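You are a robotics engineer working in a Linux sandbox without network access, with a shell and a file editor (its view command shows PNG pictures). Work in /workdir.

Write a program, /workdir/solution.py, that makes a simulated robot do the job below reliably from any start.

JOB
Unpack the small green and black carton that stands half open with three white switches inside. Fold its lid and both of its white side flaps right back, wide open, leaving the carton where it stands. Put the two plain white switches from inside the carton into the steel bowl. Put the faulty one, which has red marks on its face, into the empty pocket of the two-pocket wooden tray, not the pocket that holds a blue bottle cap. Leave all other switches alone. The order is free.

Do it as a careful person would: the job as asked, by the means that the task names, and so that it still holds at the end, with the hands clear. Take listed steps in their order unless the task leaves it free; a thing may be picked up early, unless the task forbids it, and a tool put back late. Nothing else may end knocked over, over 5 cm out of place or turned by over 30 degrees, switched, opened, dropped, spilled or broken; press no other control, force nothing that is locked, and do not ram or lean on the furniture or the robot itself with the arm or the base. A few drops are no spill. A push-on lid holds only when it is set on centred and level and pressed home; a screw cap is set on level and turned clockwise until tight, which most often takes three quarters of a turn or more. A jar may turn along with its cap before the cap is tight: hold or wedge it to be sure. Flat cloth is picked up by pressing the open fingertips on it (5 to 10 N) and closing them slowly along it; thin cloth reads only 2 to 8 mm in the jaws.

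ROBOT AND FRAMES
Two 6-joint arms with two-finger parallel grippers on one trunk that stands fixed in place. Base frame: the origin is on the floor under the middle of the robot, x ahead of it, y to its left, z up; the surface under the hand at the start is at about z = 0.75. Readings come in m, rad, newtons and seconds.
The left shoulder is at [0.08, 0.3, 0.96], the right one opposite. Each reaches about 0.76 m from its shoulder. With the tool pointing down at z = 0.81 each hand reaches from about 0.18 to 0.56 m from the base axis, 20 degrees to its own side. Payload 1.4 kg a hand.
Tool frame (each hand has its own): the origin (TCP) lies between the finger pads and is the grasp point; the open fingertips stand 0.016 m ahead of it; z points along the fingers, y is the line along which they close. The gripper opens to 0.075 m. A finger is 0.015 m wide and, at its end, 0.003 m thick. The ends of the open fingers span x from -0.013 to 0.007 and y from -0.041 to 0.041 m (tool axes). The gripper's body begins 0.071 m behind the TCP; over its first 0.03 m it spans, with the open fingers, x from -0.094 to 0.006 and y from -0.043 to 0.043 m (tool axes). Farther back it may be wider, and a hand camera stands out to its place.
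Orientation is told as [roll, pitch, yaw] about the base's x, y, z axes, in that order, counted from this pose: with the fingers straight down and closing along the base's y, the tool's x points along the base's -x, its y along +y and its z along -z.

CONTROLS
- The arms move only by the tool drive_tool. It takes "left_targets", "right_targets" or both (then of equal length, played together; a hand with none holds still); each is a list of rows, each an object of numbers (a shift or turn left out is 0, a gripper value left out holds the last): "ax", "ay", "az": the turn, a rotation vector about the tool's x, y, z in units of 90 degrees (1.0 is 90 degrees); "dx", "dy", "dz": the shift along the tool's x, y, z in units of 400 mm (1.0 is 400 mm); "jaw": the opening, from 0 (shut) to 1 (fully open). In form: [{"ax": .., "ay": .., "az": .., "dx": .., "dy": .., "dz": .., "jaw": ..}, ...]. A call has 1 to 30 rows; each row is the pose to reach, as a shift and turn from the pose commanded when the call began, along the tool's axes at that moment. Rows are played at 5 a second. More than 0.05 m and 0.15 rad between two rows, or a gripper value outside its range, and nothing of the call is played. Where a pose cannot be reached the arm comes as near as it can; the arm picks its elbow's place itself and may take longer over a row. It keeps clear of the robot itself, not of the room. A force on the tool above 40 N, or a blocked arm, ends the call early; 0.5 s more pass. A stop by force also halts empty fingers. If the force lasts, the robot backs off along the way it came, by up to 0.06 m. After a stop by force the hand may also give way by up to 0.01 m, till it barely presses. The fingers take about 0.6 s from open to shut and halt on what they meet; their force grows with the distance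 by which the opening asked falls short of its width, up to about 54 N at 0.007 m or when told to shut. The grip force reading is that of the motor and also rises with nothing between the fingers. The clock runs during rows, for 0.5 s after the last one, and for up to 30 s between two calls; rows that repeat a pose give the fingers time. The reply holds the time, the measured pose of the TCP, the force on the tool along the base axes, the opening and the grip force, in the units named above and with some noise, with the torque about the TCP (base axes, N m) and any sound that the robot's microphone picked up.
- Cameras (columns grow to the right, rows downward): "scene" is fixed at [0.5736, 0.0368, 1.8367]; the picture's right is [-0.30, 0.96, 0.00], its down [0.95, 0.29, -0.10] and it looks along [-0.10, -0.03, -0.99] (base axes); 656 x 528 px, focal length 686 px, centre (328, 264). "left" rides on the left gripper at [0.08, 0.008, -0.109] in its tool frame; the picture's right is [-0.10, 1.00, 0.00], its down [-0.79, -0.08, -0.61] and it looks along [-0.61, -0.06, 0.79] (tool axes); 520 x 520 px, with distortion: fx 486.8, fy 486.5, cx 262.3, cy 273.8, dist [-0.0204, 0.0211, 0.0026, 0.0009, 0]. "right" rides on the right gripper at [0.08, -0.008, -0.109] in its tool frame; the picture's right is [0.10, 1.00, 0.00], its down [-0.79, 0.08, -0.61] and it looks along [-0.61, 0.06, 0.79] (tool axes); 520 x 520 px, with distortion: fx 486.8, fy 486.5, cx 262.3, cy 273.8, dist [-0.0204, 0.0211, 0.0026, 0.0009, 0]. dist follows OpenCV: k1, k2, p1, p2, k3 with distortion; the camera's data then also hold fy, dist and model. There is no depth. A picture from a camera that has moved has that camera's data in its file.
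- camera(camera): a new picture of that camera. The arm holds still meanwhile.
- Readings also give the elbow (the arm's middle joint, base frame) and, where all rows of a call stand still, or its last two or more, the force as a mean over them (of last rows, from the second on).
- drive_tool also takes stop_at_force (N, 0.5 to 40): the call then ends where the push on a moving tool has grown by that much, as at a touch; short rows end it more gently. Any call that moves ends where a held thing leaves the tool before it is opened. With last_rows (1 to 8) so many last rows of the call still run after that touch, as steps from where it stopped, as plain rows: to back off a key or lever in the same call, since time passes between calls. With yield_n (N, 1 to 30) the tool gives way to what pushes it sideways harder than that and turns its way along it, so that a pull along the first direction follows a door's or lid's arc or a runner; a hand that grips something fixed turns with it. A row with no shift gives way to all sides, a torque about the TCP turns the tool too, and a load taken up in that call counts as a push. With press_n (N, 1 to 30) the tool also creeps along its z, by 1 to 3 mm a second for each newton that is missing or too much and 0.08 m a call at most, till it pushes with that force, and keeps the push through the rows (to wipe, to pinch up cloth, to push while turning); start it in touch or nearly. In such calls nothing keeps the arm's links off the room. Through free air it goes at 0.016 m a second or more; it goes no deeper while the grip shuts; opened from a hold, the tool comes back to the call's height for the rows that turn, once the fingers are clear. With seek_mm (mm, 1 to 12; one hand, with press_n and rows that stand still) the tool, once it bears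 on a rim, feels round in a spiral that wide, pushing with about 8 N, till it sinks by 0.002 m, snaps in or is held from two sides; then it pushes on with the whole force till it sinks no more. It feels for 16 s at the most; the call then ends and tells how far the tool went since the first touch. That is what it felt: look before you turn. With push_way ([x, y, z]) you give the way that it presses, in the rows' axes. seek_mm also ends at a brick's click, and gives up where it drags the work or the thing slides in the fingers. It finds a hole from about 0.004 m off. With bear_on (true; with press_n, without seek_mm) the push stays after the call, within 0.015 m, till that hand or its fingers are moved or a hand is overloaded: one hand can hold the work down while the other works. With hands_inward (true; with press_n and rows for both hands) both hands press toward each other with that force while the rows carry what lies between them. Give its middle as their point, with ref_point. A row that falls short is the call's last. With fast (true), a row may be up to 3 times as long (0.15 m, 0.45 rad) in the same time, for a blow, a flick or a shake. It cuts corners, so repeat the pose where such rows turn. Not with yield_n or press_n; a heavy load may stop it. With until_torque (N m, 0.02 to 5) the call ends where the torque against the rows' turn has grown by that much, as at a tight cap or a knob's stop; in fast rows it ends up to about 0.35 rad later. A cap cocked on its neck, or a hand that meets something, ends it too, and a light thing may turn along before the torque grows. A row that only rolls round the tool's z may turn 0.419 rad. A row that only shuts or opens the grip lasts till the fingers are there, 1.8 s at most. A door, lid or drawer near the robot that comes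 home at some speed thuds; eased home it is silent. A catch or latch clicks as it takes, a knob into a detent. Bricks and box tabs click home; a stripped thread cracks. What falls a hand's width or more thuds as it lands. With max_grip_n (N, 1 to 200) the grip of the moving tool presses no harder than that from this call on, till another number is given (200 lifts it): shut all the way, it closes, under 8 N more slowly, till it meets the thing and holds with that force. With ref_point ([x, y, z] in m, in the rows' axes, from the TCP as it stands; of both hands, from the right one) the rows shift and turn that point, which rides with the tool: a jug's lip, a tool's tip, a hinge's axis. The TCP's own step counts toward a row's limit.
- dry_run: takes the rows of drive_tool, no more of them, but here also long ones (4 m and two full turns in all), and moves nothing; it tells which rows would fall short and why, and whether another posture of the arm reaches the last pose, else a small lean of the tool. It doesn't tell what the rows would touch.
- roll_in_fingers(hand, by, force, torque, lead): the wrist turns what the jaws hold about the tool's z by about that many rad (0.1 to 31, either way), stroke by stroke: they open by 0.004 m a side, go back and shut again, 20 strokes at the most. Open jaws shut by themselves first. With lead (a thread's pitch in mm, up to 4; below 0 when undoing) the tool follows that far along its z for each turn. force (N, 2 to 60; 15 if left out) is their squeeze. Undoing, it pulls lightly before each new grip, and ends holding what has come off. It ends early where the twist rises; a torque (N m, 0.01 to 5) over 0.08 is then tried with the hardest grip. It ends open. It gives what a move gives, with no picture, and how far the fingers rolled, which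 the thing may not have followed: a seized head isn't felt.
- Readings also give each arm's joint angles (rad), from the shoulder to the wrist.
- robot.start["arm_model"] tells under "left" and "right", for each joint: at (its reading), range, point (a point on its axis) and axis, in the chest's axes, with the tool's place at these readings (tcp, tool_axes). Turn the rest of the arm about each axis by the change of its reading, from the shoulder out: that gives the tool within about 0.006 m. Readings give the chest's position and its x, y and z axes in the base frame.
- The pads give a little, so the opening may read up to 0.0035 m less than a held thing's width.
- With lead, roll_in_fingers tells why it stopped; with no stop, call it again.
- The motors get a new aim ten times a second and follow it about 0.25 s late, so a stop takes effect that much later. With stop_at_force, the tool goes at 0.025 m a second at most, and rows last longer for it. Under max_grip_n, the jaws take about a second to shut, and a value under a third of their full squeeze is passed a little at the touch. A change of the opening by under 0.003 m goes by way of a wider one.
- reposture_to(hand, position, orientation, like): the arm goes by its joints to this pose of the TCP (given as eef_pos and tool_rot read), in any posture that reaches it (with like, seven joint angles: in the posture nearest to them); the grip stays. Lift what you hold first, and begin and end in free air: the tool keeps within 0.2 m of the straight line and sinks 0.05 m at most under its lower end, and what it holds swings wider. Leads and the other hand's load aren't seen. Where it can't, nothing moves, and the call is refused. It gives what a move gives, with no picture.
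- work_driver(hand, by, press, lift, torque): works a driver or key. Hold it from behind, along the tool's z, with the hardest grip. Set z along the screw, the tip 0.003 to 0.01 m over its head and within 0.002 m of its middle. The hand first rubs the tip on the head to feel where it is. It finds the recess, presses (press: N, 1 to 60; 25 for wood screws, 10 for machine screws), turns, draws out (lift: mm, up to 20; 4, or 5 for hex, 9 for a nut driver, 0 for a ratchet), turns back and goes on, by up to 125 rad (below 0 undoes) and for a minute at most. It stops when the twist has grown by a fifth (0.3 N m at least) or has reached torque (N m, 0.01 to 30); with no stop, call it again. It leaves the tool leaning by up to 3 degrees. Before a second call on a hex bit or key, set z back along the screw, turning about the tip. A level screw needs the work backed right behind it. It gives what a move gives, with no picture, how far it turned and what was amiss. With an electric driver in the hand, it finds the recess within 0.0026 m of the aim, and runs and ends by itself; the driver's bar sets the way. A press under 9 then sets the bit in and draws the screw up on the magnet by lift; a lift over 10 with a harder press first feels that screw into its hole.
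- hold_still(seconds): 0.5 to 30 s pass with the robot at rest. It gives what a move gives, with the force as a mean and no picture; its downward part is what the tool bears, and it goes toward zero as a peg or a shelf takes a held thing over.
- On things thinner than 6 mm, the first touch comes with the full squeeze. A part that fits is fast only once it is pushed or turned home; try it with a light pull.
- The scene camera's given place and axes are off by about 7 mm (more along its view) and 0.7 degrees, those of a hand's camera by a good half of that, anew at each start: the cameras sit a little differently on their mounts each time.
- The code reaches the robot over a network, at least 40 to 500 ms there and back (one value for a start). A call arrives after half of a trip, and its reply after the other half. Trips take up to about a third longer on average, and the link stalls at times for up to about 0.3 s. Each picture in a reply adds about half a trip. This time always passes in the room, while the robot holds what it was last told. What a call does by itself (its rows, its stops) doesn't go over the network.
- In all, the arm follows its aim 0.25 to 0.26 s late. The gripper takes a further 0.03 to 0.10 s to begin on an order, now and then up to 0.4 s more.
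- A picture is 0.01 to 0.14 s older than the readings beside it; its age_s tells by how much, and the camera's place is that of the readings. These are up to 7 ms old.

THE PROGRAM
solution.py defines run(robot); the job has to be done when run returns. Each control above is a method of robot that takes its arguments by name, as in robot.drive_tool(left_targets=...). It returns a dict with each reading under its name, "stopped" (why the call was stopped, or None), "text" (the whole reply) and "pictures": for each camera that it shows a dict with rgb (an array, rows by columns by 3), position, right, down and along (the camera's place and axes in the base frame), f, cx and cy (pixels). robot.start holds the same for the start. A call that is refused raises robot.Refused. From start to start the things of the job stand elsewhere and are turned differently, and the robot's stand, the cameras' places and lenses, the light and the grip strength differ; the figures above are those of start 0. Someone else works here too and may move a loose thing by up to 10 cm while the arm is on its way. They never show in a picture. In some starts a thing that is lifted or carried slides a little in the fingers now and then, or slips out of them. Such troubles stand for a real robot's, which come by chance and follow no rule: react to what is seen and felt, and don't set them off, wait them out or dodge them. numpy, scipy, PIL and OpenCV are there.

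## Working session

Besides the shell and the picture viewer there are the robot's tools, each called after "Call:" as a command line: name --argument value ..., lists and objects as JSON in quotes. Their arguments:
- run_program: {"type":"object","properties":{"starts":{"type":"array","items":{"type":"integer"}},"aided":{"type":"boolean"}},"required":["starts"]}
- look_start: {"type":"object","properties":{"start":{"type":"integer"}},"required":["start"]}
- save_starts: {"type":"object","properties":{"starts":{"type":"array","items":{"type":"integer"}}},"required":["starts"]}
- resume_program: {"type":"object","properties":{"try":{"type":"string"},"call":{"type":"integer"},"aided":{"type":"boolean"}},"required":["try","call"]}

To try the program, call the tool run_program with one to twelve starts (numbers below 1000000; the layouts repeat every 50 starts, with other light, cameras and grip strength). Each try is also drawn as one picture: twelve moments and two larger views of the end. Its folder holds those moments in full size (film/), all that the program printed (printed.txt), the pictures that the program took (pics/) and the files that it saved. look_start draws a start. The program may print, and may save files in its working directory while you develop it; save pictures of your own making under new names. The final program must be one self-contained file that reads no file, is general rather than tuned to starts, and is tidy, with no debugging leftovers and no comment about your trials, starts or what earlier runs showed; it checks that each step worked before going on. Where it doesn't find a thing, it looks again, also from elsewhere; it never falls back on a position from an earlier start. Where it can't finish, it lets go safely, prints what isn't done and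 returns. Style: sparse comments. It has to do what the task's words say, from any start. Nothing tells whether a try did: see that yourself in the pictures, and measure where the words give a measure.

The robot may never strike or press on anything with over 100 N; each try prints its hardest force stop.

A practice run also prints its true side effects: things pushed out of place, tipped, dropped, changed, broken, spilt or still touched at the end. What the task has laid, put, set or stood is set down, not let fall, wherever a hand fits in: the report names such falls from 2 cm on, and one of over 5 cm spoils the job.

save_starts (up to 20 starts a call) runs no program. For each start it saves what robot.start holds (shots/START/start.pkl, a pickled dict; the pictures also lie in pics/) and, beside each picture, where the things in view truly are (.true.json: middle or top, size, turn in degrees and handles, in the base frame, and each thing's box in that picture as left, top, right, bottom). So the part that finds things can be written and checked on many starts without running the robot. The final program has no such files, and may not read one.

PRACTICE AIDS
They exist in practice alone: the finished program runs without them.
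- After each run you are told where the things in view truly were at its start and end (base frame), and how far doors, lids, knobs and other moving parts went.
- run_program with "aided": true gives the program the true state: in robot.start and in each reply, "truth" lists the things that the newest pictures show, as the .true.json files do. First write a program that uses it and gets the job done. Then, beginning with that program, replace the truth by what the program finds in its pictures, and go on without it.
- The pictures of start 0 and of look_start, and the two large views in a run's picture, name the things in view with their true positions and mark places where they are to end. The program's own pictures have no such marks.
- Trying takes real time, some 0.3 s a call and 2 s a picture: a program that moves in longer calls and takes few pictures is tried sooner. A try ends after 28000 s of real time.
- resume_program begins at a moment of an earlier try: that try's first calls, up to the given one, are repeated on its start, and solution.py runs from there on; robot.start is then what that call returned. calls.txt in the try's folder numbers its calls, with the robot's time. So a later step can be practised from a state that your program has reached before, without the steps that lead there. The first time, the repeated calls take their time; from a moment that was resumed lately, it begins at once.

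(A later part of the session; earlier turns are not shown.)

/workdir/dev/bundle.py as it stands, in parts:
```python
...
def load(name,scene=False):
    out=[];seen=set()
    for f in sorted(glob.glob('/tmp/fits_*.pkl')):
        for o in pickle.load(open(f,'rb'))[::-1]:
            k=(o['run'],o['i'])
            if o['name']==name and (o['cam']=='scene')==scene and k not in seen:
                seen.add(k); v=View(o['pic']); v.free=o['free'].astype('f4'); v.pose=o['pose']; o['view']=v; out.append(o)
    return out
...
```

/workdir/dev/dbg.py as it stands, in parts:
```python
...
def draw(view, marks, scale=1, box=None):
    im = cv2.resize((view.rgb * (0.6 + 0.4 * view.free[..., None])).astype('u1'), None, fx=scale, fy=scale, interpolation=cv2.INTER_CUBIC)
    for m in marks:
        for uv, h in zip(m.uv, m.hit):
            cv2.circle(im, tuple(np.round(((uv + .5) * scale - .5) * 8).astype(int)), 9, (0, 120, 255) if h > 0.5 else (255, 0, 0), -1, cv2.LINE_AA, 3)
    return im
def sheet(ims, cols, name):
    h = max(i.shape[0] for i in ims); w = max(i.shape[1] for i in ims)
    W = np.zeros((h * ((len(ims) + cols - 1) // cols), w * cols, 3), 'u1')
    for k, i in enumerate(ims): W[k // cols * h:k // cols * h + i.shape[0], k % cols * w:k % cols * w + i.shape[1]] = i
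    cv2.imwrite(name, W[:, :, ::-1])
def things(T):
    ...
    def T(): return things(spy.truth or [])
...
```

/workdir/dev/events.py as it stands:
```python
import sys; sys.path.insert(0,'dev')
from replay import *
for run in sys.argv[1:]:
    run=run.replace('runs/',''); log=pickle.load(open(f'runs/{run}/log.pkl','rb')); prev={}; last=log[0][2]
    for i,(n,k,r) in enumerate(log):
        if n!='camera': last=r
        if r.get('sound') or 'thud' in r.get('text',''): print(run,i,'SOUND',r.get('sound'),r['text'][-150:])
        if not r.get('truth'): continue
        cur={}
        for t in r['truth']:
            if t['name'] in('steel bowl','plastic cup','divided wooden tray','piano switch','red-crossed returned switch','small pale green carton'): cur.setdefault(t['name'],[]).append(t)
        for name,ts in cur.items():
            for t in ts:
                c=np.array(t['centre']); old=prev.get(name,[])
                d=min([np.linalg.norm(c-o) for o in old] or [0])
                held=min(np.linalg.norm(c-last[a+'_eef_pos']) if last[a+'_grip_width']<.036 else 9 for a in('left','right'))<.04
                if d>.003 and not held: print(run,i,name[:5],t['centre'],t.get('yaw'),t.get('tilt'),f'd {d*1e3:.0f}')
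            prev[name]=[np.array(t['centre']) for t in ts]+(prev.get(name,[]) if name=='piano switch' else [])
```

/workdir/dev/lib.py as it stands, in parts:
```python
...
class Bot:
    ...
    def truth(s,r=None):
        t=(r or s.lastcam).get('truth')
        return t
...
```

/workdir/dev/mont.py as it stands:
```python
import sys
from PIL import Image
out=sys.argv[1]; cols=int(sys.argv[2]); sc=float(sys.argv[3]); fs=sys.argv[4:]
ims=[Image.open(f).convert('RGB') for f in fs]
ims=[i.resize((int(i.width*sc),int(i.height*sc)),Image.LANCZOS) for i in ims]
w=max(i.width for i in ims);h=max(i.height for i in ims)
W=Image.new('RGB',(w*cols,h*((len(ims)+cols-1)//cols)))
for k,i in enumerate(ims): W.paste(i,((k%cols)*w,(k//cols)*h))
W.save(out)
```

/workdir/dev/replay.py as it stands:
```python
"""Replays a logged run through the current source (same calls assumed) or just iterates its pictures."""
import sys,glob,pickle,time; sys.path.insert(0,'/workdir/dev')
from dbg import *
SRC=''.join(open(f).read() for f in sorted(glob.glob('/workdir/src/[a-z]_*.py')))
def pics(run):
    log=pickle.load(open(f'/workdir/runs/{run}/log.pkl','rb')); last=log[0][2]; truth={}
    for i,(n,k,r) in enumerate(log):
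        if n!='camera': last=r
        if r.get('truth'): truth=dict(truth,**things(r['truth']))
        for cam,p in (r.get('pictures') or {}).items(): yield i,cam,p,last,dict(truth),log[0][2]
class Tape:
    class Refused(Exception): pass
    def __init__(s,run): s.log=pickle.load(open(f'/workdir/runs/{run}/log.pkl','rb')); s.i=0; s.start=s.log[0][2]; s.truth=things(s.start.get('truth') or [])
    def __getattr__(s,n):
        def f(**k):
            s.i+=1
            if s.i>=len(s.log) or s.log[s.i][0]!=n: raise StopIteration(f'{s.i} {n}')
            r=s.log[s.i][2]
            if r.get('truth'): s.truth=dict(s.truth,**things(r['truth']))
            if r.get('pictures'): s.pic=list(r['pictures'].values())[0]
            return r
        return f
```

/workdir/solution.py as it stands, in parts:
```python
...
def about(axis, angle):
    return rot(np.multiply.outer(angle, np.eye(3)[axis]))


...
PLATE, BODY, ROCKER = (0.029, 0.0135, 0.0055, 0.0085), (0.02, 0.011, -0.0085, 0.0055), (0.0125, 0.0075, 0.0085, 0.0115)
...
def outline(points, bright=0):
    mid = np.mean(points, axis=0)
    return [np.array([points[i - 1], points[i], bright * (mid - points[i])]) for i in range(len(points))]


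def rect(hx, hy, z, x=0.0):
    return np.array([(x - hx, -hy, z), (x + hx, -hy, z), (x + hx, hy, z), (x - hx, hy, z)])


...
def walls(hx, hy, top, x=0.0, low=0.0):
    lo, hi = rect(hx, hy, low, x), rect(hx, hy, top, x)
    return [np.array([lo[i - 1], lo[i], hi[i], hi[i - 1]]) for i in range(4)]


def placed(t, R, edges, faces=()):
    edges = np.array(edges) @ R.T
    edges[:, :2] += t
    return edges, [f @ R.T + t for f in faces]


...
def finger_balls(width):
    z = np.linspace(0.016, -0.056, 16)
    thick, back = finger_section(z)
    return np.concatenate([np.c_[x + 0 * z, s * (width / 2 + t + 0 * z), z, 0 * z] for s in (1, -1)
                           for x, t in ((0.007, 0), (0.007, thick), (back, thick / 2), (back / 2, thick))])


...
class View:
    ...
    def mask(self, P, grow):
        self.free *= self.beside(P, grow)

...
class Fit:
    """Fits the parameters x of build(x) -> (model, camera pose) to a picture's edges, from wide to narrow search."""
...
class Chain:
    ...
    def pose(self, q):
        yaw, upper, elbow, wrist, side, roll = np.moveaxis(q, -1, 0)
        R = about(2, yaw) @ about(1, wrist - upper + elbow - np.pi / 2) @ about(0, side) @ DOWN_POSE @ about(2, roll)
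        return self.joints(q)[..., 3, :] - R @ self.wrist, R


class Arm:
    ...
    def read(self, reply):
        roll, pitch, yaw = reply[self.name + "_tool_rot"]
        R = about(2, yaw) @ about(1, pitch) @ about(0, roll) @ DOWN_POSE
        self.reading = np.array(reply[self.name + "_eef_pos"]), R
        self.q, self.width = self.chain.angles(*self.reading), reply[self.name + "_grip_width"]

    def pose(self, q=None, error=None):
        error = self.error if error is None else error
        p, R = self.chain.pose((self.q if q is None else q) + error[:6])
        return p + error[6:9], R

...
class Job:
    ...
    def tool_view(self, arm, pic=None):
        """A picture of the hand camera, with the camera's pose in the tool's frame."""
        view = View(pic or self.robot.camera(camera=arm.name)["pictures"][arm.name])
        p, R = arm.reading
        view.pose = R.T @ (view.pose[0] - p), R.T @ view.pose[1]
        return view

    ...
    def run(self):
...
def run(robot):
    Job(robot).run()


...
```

```bash
cd /workdir; for s in 108 209 253 279; do echo == $s; grep -E "at |>>>|close|bowl sc" runs/018_start$s/notes.txt | cut -c1-200 | grep -v "close.*red 0$"; done; python3 dev/events.py runs/018_start108 runs/018_start253
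```

```text
== 108
[40 t130] close 0.84 0.73 moved [-1.5, 0.0, 0.0] -0.3 [0.0, 0.0] red 0.292
[46 t144] at switch right cost 5.2 gap 7.1 tilt 43 elbow 31 miss [-0.4, 0.1, -1.0] F [-3.2, -2.1, 0.8] w 0.0435 
[56 t165] at place right cost 0.8 gap 8.0 tilt 34 elbow 49 miss [0.7, -0.3, -1.1] F [-7.0, -0.4, 1.2] w 0.0257 ([-2.7, 9.3, 0.3], [0.3, -0.2], 'fall', 3.2)
[60 t174] close 0.88 0.81 moved [0.4, -2.3, -0.7] -0.1 [0.4, -0.5] red 0.353
[64 t189] close 0.86 0.76 moved [-1.1, 1.6, 0.0] -1.1 [0.0, 0.0] red 0.001
[70 t203] at switch left cost 2.6 gap 7.0 tilt 47 elbow 34 miss [-0.2, -0.3, 0.3] F [-6.2, 3.9, 1.4] w 0.0437 
[74 t212] align left bowl sc 0.94 n 46 |z| 2.9 moved [0.1, 3.4] ang [0.0] true [0.0]
[76 t217] align left bowl sc 0.92 n 53 |z| 1.5 moved [0.7, 1.1] ang [0.0] true [0.0]
[78 t221] align left bowl sc 0.77 n 110 |z| 3.4 moved [-2.9, -0.9] ang [0.0] true [0.0]
[80 t225] align left bowl sc 0.89 n 36 |z| 0.7 moved [0.5, -0.7] ang [0.0] true [0.0]
[80 t225] at place left cost 8.5 gap 7.5 tilt 60 elbow 29 miss [0.5, -1.0, -0.9] F [-9.3, 0.9, 1.0] w 0.0257 ([2.0, -12.3, -8.5], [-12.8, -18.0], 'fall', 15.1)
[84 t236] align left bowl sc 0.96 n 57 |z| 1.0 moved [-1.4, 0.2] ang [0.0] true [0.0]
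[84 t236] close 0.82 0.97 moved [16.5, 1.3, 0.1] -20.2 [0.4, -1.0] red -0.005
[88 t252] close 0.73 0.58 moved [-3.3, 1.2, 0.0] -0.0 [0.0, 0.0] red None
[94 t266] at switch left cost 13.2 gap 6.2 tilt 50 elbow 26 miss [0.6, 0.9, 1.7] F [-1.5, 0.6, -0.5] w 0.0437 
[98 t275] align left bowl sc 0.98 n 48 |z| 2.4 moved [-0.7, 2.6] ang [0.0] true [0.0]
[100 t281] align left bowl sc 0.94 n 47 |z| 0.9 moved [0.4, 0.5] ang [0.0] true [0.0]
[102 t285] align left bowl sc 0.94 n 121 |z| 2.8 moved [-1.7, -0.8] ang [0.0] true [0.0]
[104 t289] align left bowl sc 0.66 n 64 |z| 1.3 moved [0.1, -0.2] ang [0.0] true [0.0]
[104 t289] at place left cost 17.8 gap 5.1 tilt 62 elbow 32 miss [-4.2, -1.5, -11.7] F [-10.1, 1.2, 2.0] w 0.0257 ([0.9, -10.2, -8.6], [-18.4, 2.8], 'fall', 20.3)
[104 t289] >>> Looking again: something is in the way at the bowl
[110 t308] align left bowl sc 1.00 n 50 |z| 1.1 moved [-0.7, 0.5] ang [0.0] true [0.0]
[112 t313] align left bowl sc 0.88 n 43 |z| 1.2 moved [0.7, 0.7] ang [0.0] true [0.0]
[114 t317] align left bowl sc 0.96 n 104 |z| 1.5 moved [-0.4, 0.5] ang [0.0] true [0.0]
[116 t321] at place left cost 12.9 gap 6.7 tilt 62 elbow 26 miss [-1.7, -0.1, -3.3] F [-8.8, 2.0, 2.1] w 0.0257 ([-5.9, -10.6, 10.8], [-8.4, 21.6], 'fall', 17.3)
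[120 t331] align left bowl sc 0.97 n 61 |z| 0.9 moved [-1.2, 0.5] ang [0.0] true [0.0]
[120 t331] close 0.8 0.86 moved [7.8, -3.4, -0.7] 6.5 [1.2, 0.1] red 0.007
[133 t374] >>> Done.
[133 t374] >>> cpu 56
== 209
[38 t108] close 0.78 1.0 moved [-1.1, 0.3, 0.0] -0.1 [0.0, 0.0] red 0.286
[44 t119] at switch right cost 0.0 gap 8.5 tilt 27 elbow 36 miss [-0.4, -0.1, -2.0] F [0.5, -0.2, 1.7] w 0.0437 
[54 t136] at place right cost 0.0 gap 10.7 tilt 28 elbow 73 miss [-1.8, 1.0, -1.7] F [-1.6, 0.3, 2.7] w 0.0254 ([0.7, -0.0, -0.0], [0.0, 0.1], 'fall', 0.0)
[58 t144] close 0.92 1.0 moved [3.4, -1.1, 0.5] -0.0 [1.0, 0.1] red 0.332
[62 t158] close 0.91 1.0 moved [-0.7, 0.5, 0.0] -2.4 [0.0, 0.0] red -0.001
[68 t170] at switch left cost 0.8 gap 7.7 tilt 31 elbow 43 miss [0.1, -0.1, 0.5] F [-4.2, 3.0, 0.9] w 0.0443 
[72 t178] align left bowl sc 0.92 n 50 |z| 1.0 moved [0.0, 0.9] ang [0.0] true [0.0]
[74 t182] align left bowl sc 0.98 n 49 |z| 1.3 moved [0.9, -0.1] ang [0.0] true [0.0]
[76 t184] align left bowl sc 0.87 n 62 |z| 2.1 moved [-2.2, -1.2] ang [0.0] true [0.0]
[78 t188] align left bowl sc 0.88 n 74 |z| 1.6 moved [-0.7, 0.1] ang [0.0] true [0.0]
[78 t188] at place left cost 1.5 gap 7.5 tilt 35 elbow 34 miss [0.8, 0.7, 0.2] F [-14.2, 3.5, 1.1] w 0.0258 ([7.6, -2.9, -10.9], [7.0, -18.7], 'fall', 5.4)
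[82 t195] align left bowl sc 0.98 n 70 |z| 1.2 moved [-0.2, 0.2] ang [0.0] true [0.0]
[82 t195] close 0.78 0.86 moved [-4.5, 1.7, 0.4] 1.7 [0.4, 0.6] red 0.002
[86 t210] close 0.82 0.8 moved [-1.6, 1.5, 0.0] 2.2 [0.0, 0.0] red 0.01
[92 t220] at switch left cost 1.4 gap 7.8 tilt 38 elbow 33 miss [0.2, 0.6, -1.7] F [-2.7, 1.0, 1.6] w 0.0441 
[96 t229] align left bowl sc 0.91 n 50 |z| 1.6 moved [0.0, 1.1] ang [0.0] true [0.0]
[98 t233] align left bowl sc 0.84 n 57 |z| 0.6 moved [0.1, 0.2] ang [0.0] true [0.0]
[100 t236] align left bowl sc 0.93 n 113 |z| 2.7 moved [-0.5, -0.2] ang [0.0] true [0.0]
[102 t239] align left bowl sc 1.00 n 71 |z| 1.1 moved [-0.8, -1.3] ang [0.0] true [0.0]
[102 t239] at place left cost 2.7 gap 7.1 tilt 38 elbow 46 miss [-0.0, 0.1, -1.2] F [-7.9, 2.3, 0.9] w 0.0259 ([-11.6, 0.5, 1.2], [-6.7, 20.3], 'fall', 9.2)
[106 t247] align left bowl sc 1.00 n 71 |z| 1.0 moved [-0.3, 0.6] ang [0.0] true [0.0]
[106 t247] close 0.94 1.0 moved [1.1, -1.9, 0.4] 12.1 [-0.3, -0.3] red -0.002
[119 t285] >>> Done.
[119 t285] >>> cpu 55
== 253
[41 t134] close 0.86 0.79 moved [-1.1, -0.5, 0.0] 0.1 [0.0, 0.0] red 0.196
[47 t149] at switch right cost 1.2 gap 8.4 tilt 35 elbow 34 miss [1.2, 0.3, 0.3] F [-4.6, -2.7, 1.4] w 0.0439 
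[57 t170] at place right cost 0.1 gap 8.1 tilt 32 elbow 52 miss [-0.1, -0.5, -1.1] F [-3.6, 1.2, 0.5] w 0.0259 ([1.2, 2.8, -0.1], [-0.2, -0.1], 'fall', 1.0)
[61 t180] close 0.87 0.84 moved [2.0, -0.5, 1.6] 0.5 [0.5, 0.0] red 0.245
[65 t196] close 0.83 0.76 moved [-1.3, -1.0, 0.0] 0.7 [0.0, 0.0] red -0.017
[71 t209] at switch right cost 1.6 gap 7.7 tilt 40 elbow 33 miss [0.3, -0.5, 0.0] F [-7.1, -3.4, 1.8] w 0.0436 
[79 t225] at place right cost 0.0 gap 21.4 tilt 40 elbow 81 miss [-0.7, 0.5, -1.1] F [-4.2, -1.1, 1.7] w 0.0254 ([0.3, -0.0, 0.1], [-0.0, -0.1], 'fall', 0.0)
[85 t250] close 0.72 1.0 moved [-0.6, -0.2, 0.0] -0.0 [0.0, 0.0] red -0.001
[91 t263] at switch left cost 0.1 gap 8.4 tilt 35 elbow 34 miss [-0.6, 0.8, -2.9] F [0.0, 1.0, 2.2] w 0.0436 
[95 t273] align left bowl sc 0.95 n 64 |z| 2.0 moved [0.2, 2.0] ang [0.0] true [0.0]
[97 t278] align left bowl sc 0.88 n 85 |z| 1.6 moved [0.4, 0.2] ang [0.0] true [0.0]
[99 t281] align left bowl sc 0.96 n 97 |z| 1.6 moved [-0.9, -1.6] ang [0.0] true [0.0]
[101 t286] align left bowl sc 1.00 n 73 |z| 1.0 moved [-0.6, 0.1] ang [0.0] true [0.0]
[101 t286] at place left cost 1.1 gap 7.5 tilt 36 elbow 42 miss [1.8, -0.8, -0.2] F [-8.3, 1.8, 1.6] w 0.026 ([-8.0, -1.0, 8.0], [-0.4, 18.4], 'fall', 4.8)
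[105 t295] align left bowl sc 1.00 n 84 |z| 1.2 moved [-0.8, 1.5] ang [0.0] true [0.0]
[105 t295] close 0.9 1.0 moved [-1.1, -0.7, 0.4] 2.1 [0.5, -0.2] red -0.003
[109 t310] close 0.87 0.82 moved [-1.1, -0.3, 0.0] -0.1 [0.0, 0.0] red -0.005
[115 t323] at switch right cost 0.9 gap 7.7 tilt 33 elbow 34 miss [-0.7, 0.0, -1.5] F [1.0, -0.1, 1.6] w 0.044 
[123 t339] at place right cost 0.0 gap 21.4 tilt 33 elbow 72 miss [-0.5, 0.1, -0.8] F [-3.7, -2.7, 0.5] w 0.0256 ([0.3, -0.0, 0.1], [-0.0, -0.1], 'fall', 0.0)
[129 t360] close 0.72 1.0 moved [-2.7, 1.2, 0.0] 0.7 [0.0, 0.0] red -0.007
[135 t374] at switch left cost 0.0 gap 8.5 tilt 34 elbow 34 miss [0.3, -0.1, -0.8] F [-4.0, 4.5, 0.6] w 0.0434 
[139 t384] align left bowl sc 0.92 n 63 |z| 1.8 moved [0.1, 1.3] ang [0.0] true [0.0]
[141 t389] align left bowl sc 0.95 n 74 |z| 1.7 moved [0.9, -0.4] ang [0.0] true [0.0]
[143 t393] align left bowl sc 0.94 n 122 |z| 1.4 moved [-0.9, -1.3] ang [0.0] true [0.0]
[145 t397] align left bowl sc 0.93 n 81 |z| 0.6 moved [-0.6, 0.5] ang [0.0] true [0.0]
[145 t397] at place left cost 3.9 gap 6.6 tilt 36 elbow 36 miss [1.9, -1.9, -0.8] F [-7.7, 2.0, 0.4] w 0.026 ([-32.3, -2.5, 0.7], [10.5, -18.9], 'fall', 10.3)
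[149 t407] align left bowl sc 1.00 n 82 |z| 1.1 moved [-0.9, 0.4] ang [0.0] true [0.0]
[149 t407] close 0.89 1.0 moved [-1.5, 3.3, -0.1] 15.6 [0.3, -0.7] red -0.002
[162 t451] >>> Done.
[162 t451] >>> cpu 66
== 279
[39 t115] close 0.88 0.83 moved [-1.8, -0.6, 0.0] -0.0 [0.0, 0.0] red 0.205
[45 t128] at switch right cost 0.1 gap 8.5 tilt 29 elbow 34 miss [2.2, -0.1, 3.1] F [-3.2, -1.6, 1.0] w 0.044 
[55 t146] at place right cost 0.0 gap 8.2 tilt 29 elbow 58 miss [0.8, -0.6, -1.6] F [-4.7, 0.4, 1.1] w 0.0261 ([1.0, 0.3, 0.5], [-0.7, -0.3], 'fall', 0.2)
[59 t154] close 0.84 0.84 moved [-1.4, 0.7, 2.3] 0.3 [0.2, 0.0] red 0.236
[63 t170] close 0.88 0.77 moved [-1.5, -0.5, 0.0] 0.6 [0.0, 0.0] red 0.002
[69 t183] at switch left cost 3.2 gap 6.4 tilt 47 elbow 31 miss [0.2, -1.0, -0.6] F [-5.3, 3.8, 1.5] w 0.0439 
[73 t192] align left bowl sc 0.95 n 57 |z| 1.4 moved [-0.6, 0.1] ang [0.0] true [0.0]
[75 t197] align left bowl sc 0.94 n 66 |z| 1.5 moved [0.7, -0.2] ang [0.0] true [0.0]
[77 t200] align left bowl sc 0.95 n 107 |z| 2.9 moved [-2.2, 0.8] ang [0.0] true [0.0]
[79 t203] align left bowl sc 0.92 n 69 |z| 1.1 moved [0.0, 0.0] ang [0.0] true [0.0]
[79 t203] at place left cost 0.8 gap 7.5 tilt 48 elbow 41 miss [2.1, 0.5, -2.6] F [-5.1, 0.7, 1.4] w 0.0257 ([2.7, -0.2, -8.2], [-3.2, -18.5], 'fall', 4.0)
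[83 t211] align left bowl sc 0.96 n 71 |z| 1.7 moved [-0.0, -1.1] ang [0.0] true [0.0]
[83 t211] close 0.85 0.99 moved [3.1, -0.5, 0.1] -6.2 [0.2, -0.4] red -0.004
[87 t227] close 0.87 0.84 moved [-1.1, 0.0, 0.0] 0.3 [0.0, 0.0] red 0.002
[92 t238] at switch right cost 0.9 gap 7.7 tilt 32 elbow 47 miss [1.4, 0.8, -1.2] F [-7.5, -2.2, 0.8] w 0.044 
[100 t253] at place right cost 0.0 gap 21.5 tilt 32 elbow 78 miss [0.5, -0.5, -0.7] F [-3.6, -3.2, 1.0] w 0.0256 ([0.3, -0.0, 0.1], [-0.0, -0.1], 'fall', 0.0)
[106 t272] close 0.81 1.0 moved [-0.6, -1.1, 0.0] 1.1 [0.0, 0.0] red -0.003
[112 t284] at switch left cost 0.0 gap 8.5 tilt 46 elbow 50 miss [0.7, 0.2, 1.9] F [-4.0, 4.6, 1.3] w 0.0438 
[116 t294] align left bowl sc 0.96 n 76 |z| 2.9 moved [-0.0, 0.4] ang [0.0] true [0.0]
[118 t299] align left bowl sc 0.66 n 126 |z| 2.1 moved [-1.4, -1.2] ang [0.0] true [0.0]
[120 t303] align left bowl sc 0.92 n 112 |z| 1.6 moved [0.3, 1.3] ang [0.0] true [0.0]
[122 t307] align left bowl sc 0.69 n 59 |z| 0.9 moved [0.1, -0.2] ang [0.0] true [0.0]
[122 t307] at place left cost 4.3 gap 6.6 tilt 49 elbow 35 miss [-0.0, 0.7, -1.7] F [-10.2, 0.6, 1.0] w 0.0257 ([19.4, -3.0, -1.2], [10.8, 17.2], 'fall', 11.4)
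[126 t316] align left bowl sc 0.97 n 76 |z| 1.1 moved [-0.3, 0.4] ang [0.0] true [0.0]
[126 t316] close 0.8 0.99 moved [-6.3, -2.2, 0.3] -5.3 [0.2, 0.9] red 0.009
[139 t356] >>> Done.
[139 t356] >>> cpu 65
018_start108 105 piano [0.777, 0.197, 0.765] 158.0 0 d 4
018_start108 105 steel [0.776, 0.212, 0.773] 63.0 0 d 6
018_start108 120 piano [0.776, 0.233, 0.765] 175.0 0 d 22
```

```bash
cd /workdir && python3 - <<'E'
import glob,json,pickle,collections
names=collections.Counter(); odd=set()
for f in glob.glob('shots/*/pics/*.true.json'):
    for t in json.load(open(f))['things']:
        names[t['name']]+=1
        if 'switch' in t['name'] and (abs(t['centre'][1])>.2 or not .45<t['centre'][0]<.7): odd.add((t['name'],tuple(t['centre'])))
for f in glob.glob('runs/01[3-8]*/log.pkl'):
    for n,k,r in pickle.load(open(f,'rb')):
        for t in r.get('truth') or []:
            names[t['name']]+=1
            if 'switch' in t['name'] and (abs(t['centre'][1])>.42 or not .38<t['centre'][0]<.85): odd.add((t['name'],tuple(t['centre'])))
print(names); print(list(odd)[:20])
E
```

```text
Counter({'piano switch rocker': 7808, 'piano switch': 6749, 'small pale green carton lid': 3400, 'small pale green carton left flap': 3400, 'small pale green carton right flap': 3400, 'red-crossed returned switch': 3400, 'divided wooden tray near part': 3400, 'steel bowl': 3400, 'blue bottle cap': 3278, 'divided wooden tray': 3243, 'plastic cup': 2885, 'small pale green carton': 2554, 'kitchen scale': 1954, 'yellow duster': 1352, 'kitchen scale tare button': 818, 'red insulating tape': 686, 'driver battery': 596, 'yellow insulating tape': 424, 'stubby screwdriver': 395, 'grey rag': 105, 'amber battery catch': 47})
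[('piano switch', (0.263, 0.395, 0.986)), ('piano switch', (0.271, 0.402, 0.99)), ('red-crossed returned switch', (0.27, -0.395, 0.98)), ('piano switch rocker', (0.264, 0.393, 0.997)), ('piano switch rocker', (0.269, 0.397, 0.997)), ('piano switch', (0.267, 0.397, 0.986)), ('piano switch', (0.258, 0.393, 0.988)), ('piano switch rocker', (0.274, 0.403, 1.0)), ('piano switch rocker', (0.272, 0.397, 0.996)), ('piano switch rocker', (0.27, 0.398, 0.998)), ('piano switch', (0.264, 0.398, 0.989)), ('piano switch rocker', (0.269, 0.396, 0.994)), ('piano switch', (0.364, 0.386, 0.984)), ('piano switch rocker', (0.369, 0.385, 0.993)), ('piano switch', (0.264, 0.394, 0.988)), ('piano switch rocker', (0.268, 0.397, 0.995)), ('piano switch rocker', (0.274, -0.396, 0.99)), ('piano switch rocker', (0.264, 0.395, 1.0)), ('piano switch', (0.258, 0.394, 0.992)), ('piano switch rocker', (0.269, 0.399, 1.0))]
```

```bash
cd /workdir && cat dev/t9.py; python3 dev/mont.py /tmp/v.png 3 0.8 runs/018_start108/dbg/{084_close,100_bowl,102_bowl,104_bowl,114_bowl,120_close}.jpg
```

```text
import sys,io; sys.path.insert(0,'dev')
from replay import *
rn=sys.argv[1]; calls=list(map(int,sys.argv[2:]))
src=open(f'runs/{rn}/solution.py').read().split('# ======== dev')[0]; exec(src)
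m=open('src/b_models.py').read(); exec(m[m.index('def finger_section'):m.index('def body_balls')])
tape=Tape(rn); job=Job(tape); np.set_printoptions(suppress=True,linewidth=200)
old=Arm.read
def read(arm,reply):
    old(arm,reply)
    if tape.i in calls:
        p,R=arm.pose(); T=tape.truth; print('call',tape.i,'tilt',np.degrees(np.arccos(-R[2,2])).round(),'miss',(arm.miss()*1e3).round(1))
        for n in ('carton','bowl'): print(' ',n,((job.things[n]-T[n])[:2]*1e3).round(1),np.degrees(job.things[n]-T[n])[2:].round(1))
        if arm in job.holds:
            c=p+R@job.holds[arm].p; t=min(T['sw'],key=lambda t:np.linalg.norm(t['centre']-c)); print('  held',((c-t['centre'])*1e3).round(1))
        for s in job.in_bowl: t=min(T['sw'],key=lambda t:np.linalg.norm(t['centre']-switch_frame(s)[0])); print('  in bowl',((switch_frame(s)[0]-t['centre'])*1e3).round(1),np.degrees(s[2]).round(),t['yaw'])
        B=np.r_[finger_balls(arm.width),body_balls(arm.width)]; P=p+B[:,:3]@R.T; room=job.room()
        for k,pl in enumerate(room.plates):
            d=Room([pl]).distance(P,.06)-B[:,3]
            if d.min()<.012: print('   plate',k,(pl[0].mean(0)*1e3).round(),'gap',(d.min()*1e3).round(1),'ball',(B[d.argmin()]*1e3).round())
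        C=np.concatenate([q for q,h in room.plates]); d=finger_distance((C-p)@R,arm.width); print('   corners',[(k//4,(d[k]*1e3).round(1),((C[k]-p)@R*1e3).round()) for k in np.argsort(d)[:3]])
        if arm in job.holds: print('   held-plates',Room(room.plates).clearance(p,R,job.holds[arm].balls))
        if tape.i==calls[-1]: sys.exit()
Arm.read=read
job.run()
```

View /tmp/v.png

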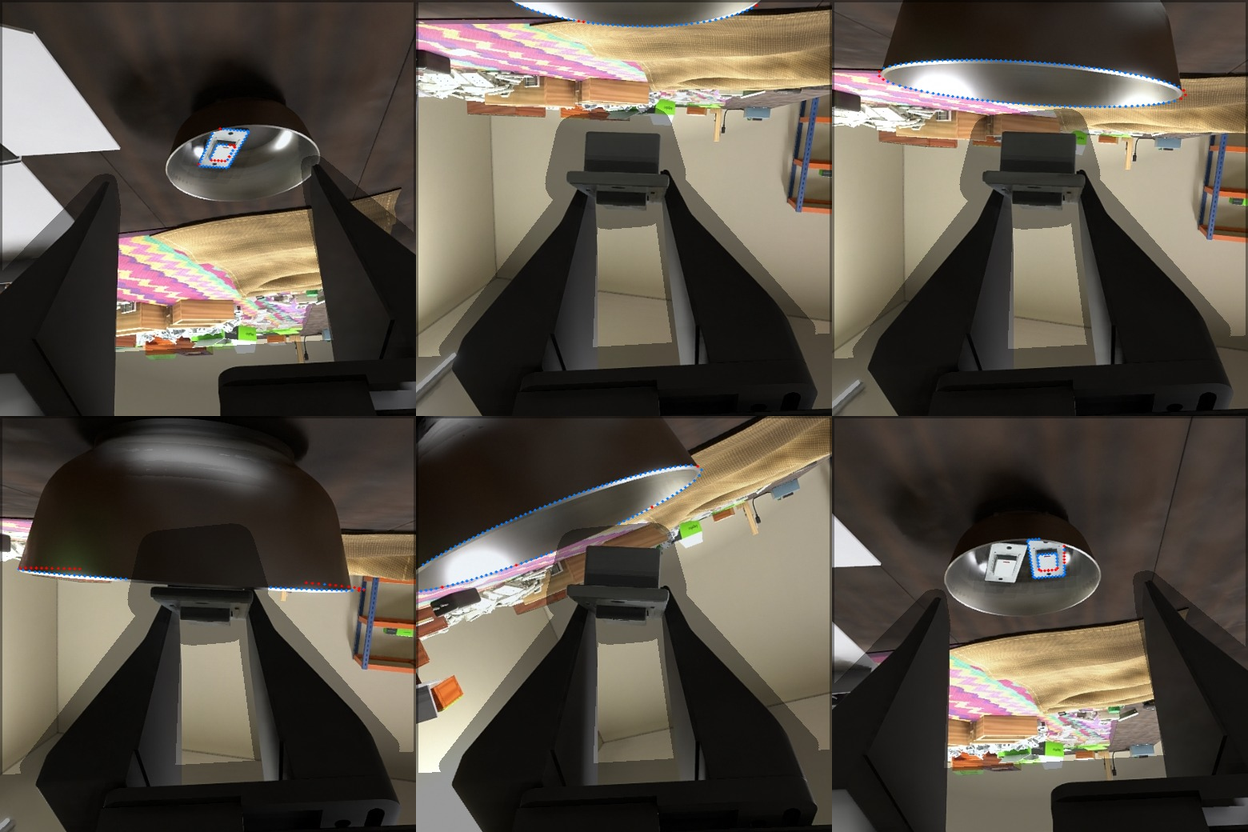

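```bash
cd /workdir && sed -i 's/job.in_bowl/job.done["bowl"]/' dev/t9.py && cat >> /tmp/x <<'E'
E
sed -i "s|        if tape.i==calls\[-1\]: sys.exit()|        if arm in job.holds: hb=p+job.holds[arm].balls[:,:3]@R.T; d=Room([],room.rounds).distance(hb,.06); print('   held-rounds',(d.min()*1e3).round(1),((hb[d.argmin()]-world(job.things['bowl'],[0,0,0]))*1e3).round(1)); d=Room([],room.rounds).distance(P,.06)-B[:,3]; print('   hand-rounds',(d.min()*1e3).round(1),(B[d.argmin()]*1e3).round())\n        if tape.i==calls[-1]: sys.exit()|" dev/t9.py && python3 dev/t9.py 018_start108 76 78 80 98 100 102 104 114 116
```

```text
Looking again: something is in the way at the bowl
Done.
```

```bash
cd /workdir && sed -i 's/^old=Arm.read/old=Job.align/; s/^def read(arm,reply):/def read(job,arm,*a):/; s/    old(arm,reply)/    old(job,arm,*a)/; s/^Arm.read=read/Job.align=read/' dev/t9.py && python3 dev/t9.py 018_start108 76 78 80 98 100 102 104 114
```

```text
call 76 tilt 66.0 miss [ 0.4  2.  -1.4]
  carton [7.3 9.8] [ 0.1 -0.2 -0.4 -0.3]
  bowl [10.5  9.9] [0.]
  held [6.2 9.6 0. ]
   corners [(np.int64(12), np.float64(68.4), array([ 75., -52., -18.])), (np.int64(10), np.float64(84.2), array([  4., -98., 100.])), (np.int64(11), np.float64(88.6), array([   7., -104.,   98.]))]
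   held-plates 0.029999999329447746
   held-rounds 52.5 [-48.4  -3.9  97.5]
   hand-rounds 15.0 [ -44.    0. -240.   45.]
call 78 tilt 63.0 miss [0.4 0.3 0.1]
  carton [7.3 9.8] [ 0.1 -0.2 -0.4 -0.3]
  bowl [7.5 8.9] [0.]
  held [6.8 8.6 0.8]
   corners [(np.int64(12), np.float64(43.8), array([ 51., -55., -45.])), (np.int64(12), np.float64(84.2), array([  91.,  -64., -119.])), (np.int64(10), np.float64(93.4), array([  58., -121.,  -27.]))]
   held-plates 0.029999999329447746
   held-rounds 20.1 [-38.  -24.2  61. ]
   hand-rounds 15.0 [ -44.    0. -240.   45.]
call 80 tilt 60.0 miss [ 0.5 -1.  -0.9]
  carton [7.3 9.8] [ 0.1 -0.2 -0.4 -0.3]
  bowl [8.1 8.3] [0.]
  held [6.7 7.8 1.4]
   corners [(np.int64(12), np.float64(18.9), array([ 21., -60., -69.])), (np.int64(12), np.float64(84.5), array([  65.,  -68., -140.])), (np.int64(10), np.float64(87.5), array([  27., -125.,  -51.]))]
   held-plates 0.029999999329447746
   held-rounds 0.3 [-46.5 -24.5  33.8]
   hand-rounds 8.9 [  7.  31. -37.  -0.]
call 98 tilt 36.0 miss [ 0.7 -0.7  3.8]
  carton [ 8.5 10. ] [-0.  -0.1 -0.5 -0.4]
  bowl [9.  7.9] [0.]
  held [13.4  7.5 -2.8]
  in bowl [10.7  7.9  0.6] -25.0 155.0
   corners [(np.int64(12), np.float64(85.9), array([ 93., -71.,  78.])), (np.int64(12), np.float64(112.0), array([ 25., -63., 128.])), (np.int64(10), np.float64(123.3), array([  19., -130.,  139.]))]
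   held-plates 0.029999999329447746
   held-rounds 60.0 [-174.5   16.9  189.7]
   hand-rounds 15.0 [ -44.    0. -240.   45.]
call 100 tilt 67.0 miss [0.9 0.5 0. ]
  carton [ 8.5 10. ] [-0.  -0.1 -0.5 -0.4]
  bowl [9.4 8.4] [0.]
  held [14.4  5.7 -0.1]
  in bowl [11.1  8.5  0.6] -25.0 155.0
   corners [(np.int64(12), np.float64(65.9), array([ 73., -72.,   7.])), (np.int64(2), np.float64(72.8), array([80., -9., 88.])), (np.int64(2), np.float64(74.9), array([77.,  6., 91.]))]
   held-plates 0.029999999329447746
   held-rounds 58.1 [-71.7  24.1 101.5]
   hand-rounds 15.0 [ -44.    0. -240.   45.]
call 102 tilt 64.0 miss [0.5 0.4 0.2]
  carton [ 8.5 10. ] [-0.  -0.1 -0.5 -0.4]
  bowl [7.7 7.7] [0.]
  held [13.8  5.1  0.7]
  in bowl [9.4 7.7 0.6] -25.0 155.0
   corners [(np.int64(2), np.float64(40.3), array([47., -1., 56.])), (np.int64(2), np.float64(43.1), array([ 50., -15.,  54.])), (np.int64(0), np.float64(47.4), array([54.,  9., 44.]))]
   held-plates 0.029999999329447746
   held-rounds 16.8 [-49.7  22.   62.3]
   hand-rounds 15.0 [ -44.    0. -240.   45.]
call 104 tilt 62.0 miss [ -4.2  -1.5 -11.7]
  carton [ 8.5 10. ] [-0.  -0.1 -0.5 -0.4]
  bowl [5.8 8.4] [0.]
  held [13.6  3.   2. ]
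  in bowl [7.5 8.4 0.6] -25.0 154.0
   corners [(np.int64(2), np.float64(24.2), array([31., -5., 25.])), (np.int64(2), np.float64(27.8), array([ 25., -26.,  44.])), (np.int64(2), np.float64(28.0), array([ 35., -19.,  22.]))]
   held-plates 0.01401684433221817
   held-rounds 10.9 [-41.   23.7  47.8]
   hand-rounds 15.0 [ -44.    0. -240.   45.]
Looking again: something is in the way at the bowl
call 114 tilt 65.0 miss [-0.   1.5 -0.2]
  carton [ 7.5 10.3] [-0.8 -0.1 -0.5 -0.4]
  bowl [9.1 7.4] [0.]
  held [13.4  4.6  0.4]
  in bowl [9.8 7.5 0.6] -25.0 158.0
   corners [(np.int64(2), np.float64(33.0), array([ 40., -35.,  42.])), (np.int64(2), np.float64(33.5), array([ 37., -49.,  38.])), (np.int64(0), np.float64(39.1), array([ 46., -53.,  23.]))]
   held-plates 0.029999999329447746
   held-rounds 18.1 [-34.4  35.9  61.8]
   hand-rounds 15.0 [ -44.    0. -240.   45.]
```

```bash
cd /workdir && cat > dev/t12.py <<'E'
"""Fits the held switch in logged pictures and compares with the truth."""
import sys,io; sys.path.insert(0,'dev')
from replay import *
np.set_printoptions(suppress=True,linewidth=200); ims=[]; errs=[]
for rn in sys.argv[1:]:
    src=open(f'runs/{rn}/solution.py').read().split('# ======== dev')[0]; exec(src)
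    tape=Tape(rn); job=Job(tape); old=Job.align
    def held_model(p,R):
        boxes=[walls(x,y,high,low=low)+[rect(x,y,low),rect(x,y,high)] for x,y,low,high in (PLATE,BODY,ROCKER)]
        edges=[e for b in boxes[:2] for f in b[:4] for e in outline(f)[1:]]
        return placed(p,R,edges,[f for b in boxes for f in b])
    def align(job,arm,view,name,*a):
        old(job,arm,view,name,*a)
        if arm not in job.holds: return
        h=job.holds[arm]; v=job.tool_view(arm,tape.pic); v.pose=v.pose[0]+arm.error[9:],v.pose[1]
        F=finger_balls(arm.width)[:,:3]
        for part in (F[F[:,1]>=0],F[F[:,1]<=0]): v.mask(part,3)
        def build(x): return held_model(h.p+x[:3],about(1,x[3])@h.R@h.rest),v.pose
        fits=[Fit(v,build,np.r_[h.R@[a,0,b],0],[.005,.001,.005,.06],[12,8,6,4,3,3],prior=np.zeros(4),spacing=5) for a in (0,) for b in (-.003,0,.003)]
        f=max(fits,key=lambda f:f.score)
        p,R=arm.pose(); T=tape.truth; c=p+R@h.p; t=min(T['sw'],key=lambda t:np.linalg.norm(t['centre']-c))
        off=np.r_[(job.things[name]-T[name])[:2],0]; e0=(c-t['centre']-off)*1e3; e1=e0+R@f.x[:3]*1e3
        errs.append(np.r_[e0,e1,f.score])
        print(rn,tape.i,name,f'sc {f.score:.2f} n {len(f.marks.uv)}','x',(h.R.T@f.x[:3]*1e3).round(1),np.degrees(f.x[3]).round(1),'before',e0.round(1),'after',e1.round(1))
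        ims.append(draw(v,[f.marks],2)[240:660,330:750])
    Job.align=align
    try: job.run()
    except StopIteration as e: print('stop',e)
errs=np.array(errs); print(errs.mean(0).round(1),errs.std(0).round(1))
sheet([cv2.resize(i,None,fx=.6,fy=.6) for i in ims[:24]],6,'/tmp/v.png')
E
python3 dev/t12.py 018_start108 018_start209 018_start279
```

```text
018_start108 50 tray sc 0.65 n 88 x [ 5.6  0.5 -1.4] -1.1 before [-2.6 -0.7  0.9] after [ 2.1 -0.1 -2.4]
018_start108 52 tray sc 0.63 n 89 x [ 4.8  0.3 -0.8] -1.3 before [-3.3 -0.9  0.7] after [ 1.4 -0.6 -0.4]
018_start108 54 tray sc 0.59 n 90 x [ 4.6  0.4 -0.6] -0.8 before [-3.7 -1.5  0.6] after [ 0.8 -0.7 -0.5]
018_start108 56 tray sc 0.09 n 75 x [0.4 0.  1.7] -0.2 before [-3.2 -0.2  0.2] after [-2.6 -0.2  1.8]
018_start108 74 bowl sc 0.47 n 83 x [ 2.6  0.2 -0.7] 0.1 before [-3.1  1.7  0.3] after [-0.6  1.6 -0.9]
018_start108 76 bowl sc 0.44 n 85 x [ 4.7 -0.2 -1.2] 0.1 before [-4.3 -0.3  0. ] after [ 0.4 -1.3  0.4]
018_start108 78 bowl sc 0.41 n 79 x [ 3.  -0.2  0.1] -0.1 before [-0.7 -0.3  0.8] after [ 2.1 -0.8  1.7]
018_start108 80 bowl sc 0.11 n 92 x [-0.6  0.  -1.6] -0.2 before [-1.4 -0.5  1.4] after [-1.7 -0.7 -0.3]
018_start108 98 bowl sc 0.58 n 76 x [ 1.9  1.  -0.6] 0.8 before [ 4.4 -0.4 -2.8] after [ 6.2  0.4 -3.8]
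018_start108 100 bowl sc 0.49 n 74 x [ 1.2  1.4 -0.1] 0.6 before [ 5.1 -2.8 -0.1] after [ 6.5 -1.6 -0. ]
018_start108 102 bowl sc 0.55 n 74 x [ 2.   1.7 -0.5] 1.0 before [ 6.1 -2.6  0.7] after [ 8.4 -1.3  0.5]
018_start108 104 bowl sc 0.33 n 90 x [ 2.2  0.5 -1.6] -1.0 before [ 7.9 -5.5  2. ] after [10.4 -5.4  0.8]
Looking again: something is in the way at the bowl
018_start108 110 bowl sc 0.43 n 75 x [ 1.4  1.4 -0.9] 1.1 before [ 3.5 -0.7 -0.2] after [ 4.7  0.6 -1.4]
018_start108 112 bowl sc 0.40 n 76 x [ 2.1  0.9 -0.5] 1.0 before [ 4.2 -1.3  0.5] after [ 6.4 -1.   0.9]
018_start108 114 bowl sc 0.42 n 73 x [1.4 1.1 0. ] 2.4 before [ 4.3 -2.8  0.4] after [ 5.9 -2.2  1. ]
018_start108 116 bowl sc 0.12 n 67 x [0.4 0.1 4.6] -0.2 before [-3.8 38.  21. ] after [-4.4 37.3 25.5]
Done.
018_start209 48 tray sc 0.78 n 103 x [ 1.7  0.  -2.4] -0.5 before [-1.2  0.4  0.5] after [-0.2  0.5 -2.3]
018_start209 50 tray sc 0.77 n 102 x [ 1.6 -0.1 -2.3] -0.5 before [-1.6  0.8  1.1] after [ 0.2  0.6 -1. ]
018_start209 52 tray sc 0.77 n 102 x [ 1.9 -0.2 -2.1] -0.5 before [-2.2  0.6  0.9] after [-0.2  0.4 -1.1]
018_start209 54 tray sc 0.22 n 107 x [-0.4 -0.3 -1.5] -0.9 before [-2.3  0.8  1.1] after [-2.6  0.5 -0.4]
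018_start209 72 bowl sc 0.53 n 111 x [ 1.9 -0.5 -1.6] -0.3 before [-0.7  0.1  0.3] after [ 1.  -0.6 -1.5]
018_start209 74 bowl sc 0.45 n 110 x [ 1.7 -0.4  0.1] -2.5 before [-2.1  0.4  0.4] after [-0.5 -0.1  0.8]
018_start209 76 bowl sc 0.51 n 111 x [ 1.1 -0.4 -0.9] -0.1 before [0.9 0.6 0.5] after [ 2.  -0.1 -0.2]
018_start209 78 bowl sc 0.54 n 111 x [ 2.5 -0.6 -1.1] 0.3 before [0.3 0.8 0.2] after [ 2.7 -0.3 -0.6]
018_start209 96 bowl sc 0.47 n 108 x [-0.2 -0.7 -0.6] 0.5 before [ 1.3 -0.9 -1. ] after [ 0.9 -1.6 -1.5]
018_start209 98 bowl sc 0.51 n 108 x [ 2.9  0.  -0.9] -1.1 before [ 1.1 -0.1  0.8] after [ 3.9 -1.2  0.1]
018_start209 100 bowl sc 0.50 n 108 x [ 3.6  0.1 -1.5] -0.3 before [ 0.5 -0.9  1.1] after [ 3.8 -2.4 -0.2]
018_start209 102 bowl sc 0.30 n 94 x [4.1 0.4 0.3] 4.0 before [ 1.2 -0.3  1.3] after [ 5.  -1.7  1.6]
Done.
018_start279 49 tray sc 0.77 n 105 x [-0.5 -0.  -0.2] 2.8 before [-0.1  0.6 -0.3] after [-0.7  0.6 -0.5]
018_start279 51 tray sc 0.81 n 105 x [ 0.2 -0.1 -0.3] 2.5 before [-0.5  0.1  0.9] after [-0.3  0.1  0.6]
018_start279 53 tray sc 0.73 n 113 x [ 0.5 -0.  -1.9] -0.2 before [-1.7 -0.   1.2] after [-1.1 -0.1 -0.6]
018_start279 55 tray sc 0.19 n 106 x [0.  0.  1.4] -1.1 before [-0.1  0.4  0.5] after [-0.1  0.4  1.8]
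018_start279 73 bowl sc 0.62 n 79 x [ 3.3 -0.7 -1. ] -0.1 before [-1.9  0.8  0.1] after [ 0.9 -0.  -1.8]
018_start279 75 bowl sc 0.62 n 79 x [ 7.3 -1.1 -1.3] -0.1 before [-4.3 -0.4  0.6] after [ 3.2 -0.7  0.3]
018_start279 77 bowl sc 0.59 n 79 x [ 5.8 -1.  -0.3] -2.3 before [-0.   1.   1.1] after [ 5.7 -0.3  1.2]
018_start279 79 bowl sc 0.12 n 90 x [-0.6 -0.1 -1.3] -0.2 before [ 0.2 -0.7  2.4] after [-0.4 -0.9  1.1]
018_start279 96 carton sc 0.53 n 115 x [ 3.2 -0.1  0.6] -5.0 before [-0.9 -0.3 -1.2] after [ 1.8  1.3 -0.2]
018_start279 98 carton sc 0.45 n 114 x [ 3.4 -0.5 -1.9] -0.4 before [-0.8 -0.6 -0.8] after [ 2.4  0.8 -2.5]
018_start279 100 carton sc 0.55 n 114 x [ 1.7 -0.5 -1.1] -0.1 before [ 0.9  0.3 -0.7] after [ 2.5  0.8 -1.9]
018_start279 116 bowl sc 0.88 n 80 x [ 7.7 -1.5 -2.7] -1.4 before [0.2 0.6 1. ] after [ 6.8 -1.4 -3.6]
018_start279 118 bowl sc 0.69 n 70 x [-4.1  0.2  0.5] 2.2 before [0.2 0.6 0.9] after [-4.  -0.   0.9]
018_start279 120 bowl sc 0.57 n 78 x [-1.8 -0.2 -1.9] 1.3 before [-0.4  1.1  1.3] after [-1.8  0.4 -0.7]
018_start279 122 bowl sc 0.12 n 71 x [0.2 0.  4.3] -1.5 before [1.7 1.7 2.6] after [1.6 1.8 6.9]
Done.
[-0.1  0.6  1.   1.8  0.5  0.4  0.5] [2.8 5.9 3.2 3.3 5.8 4.2 0.2]
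```

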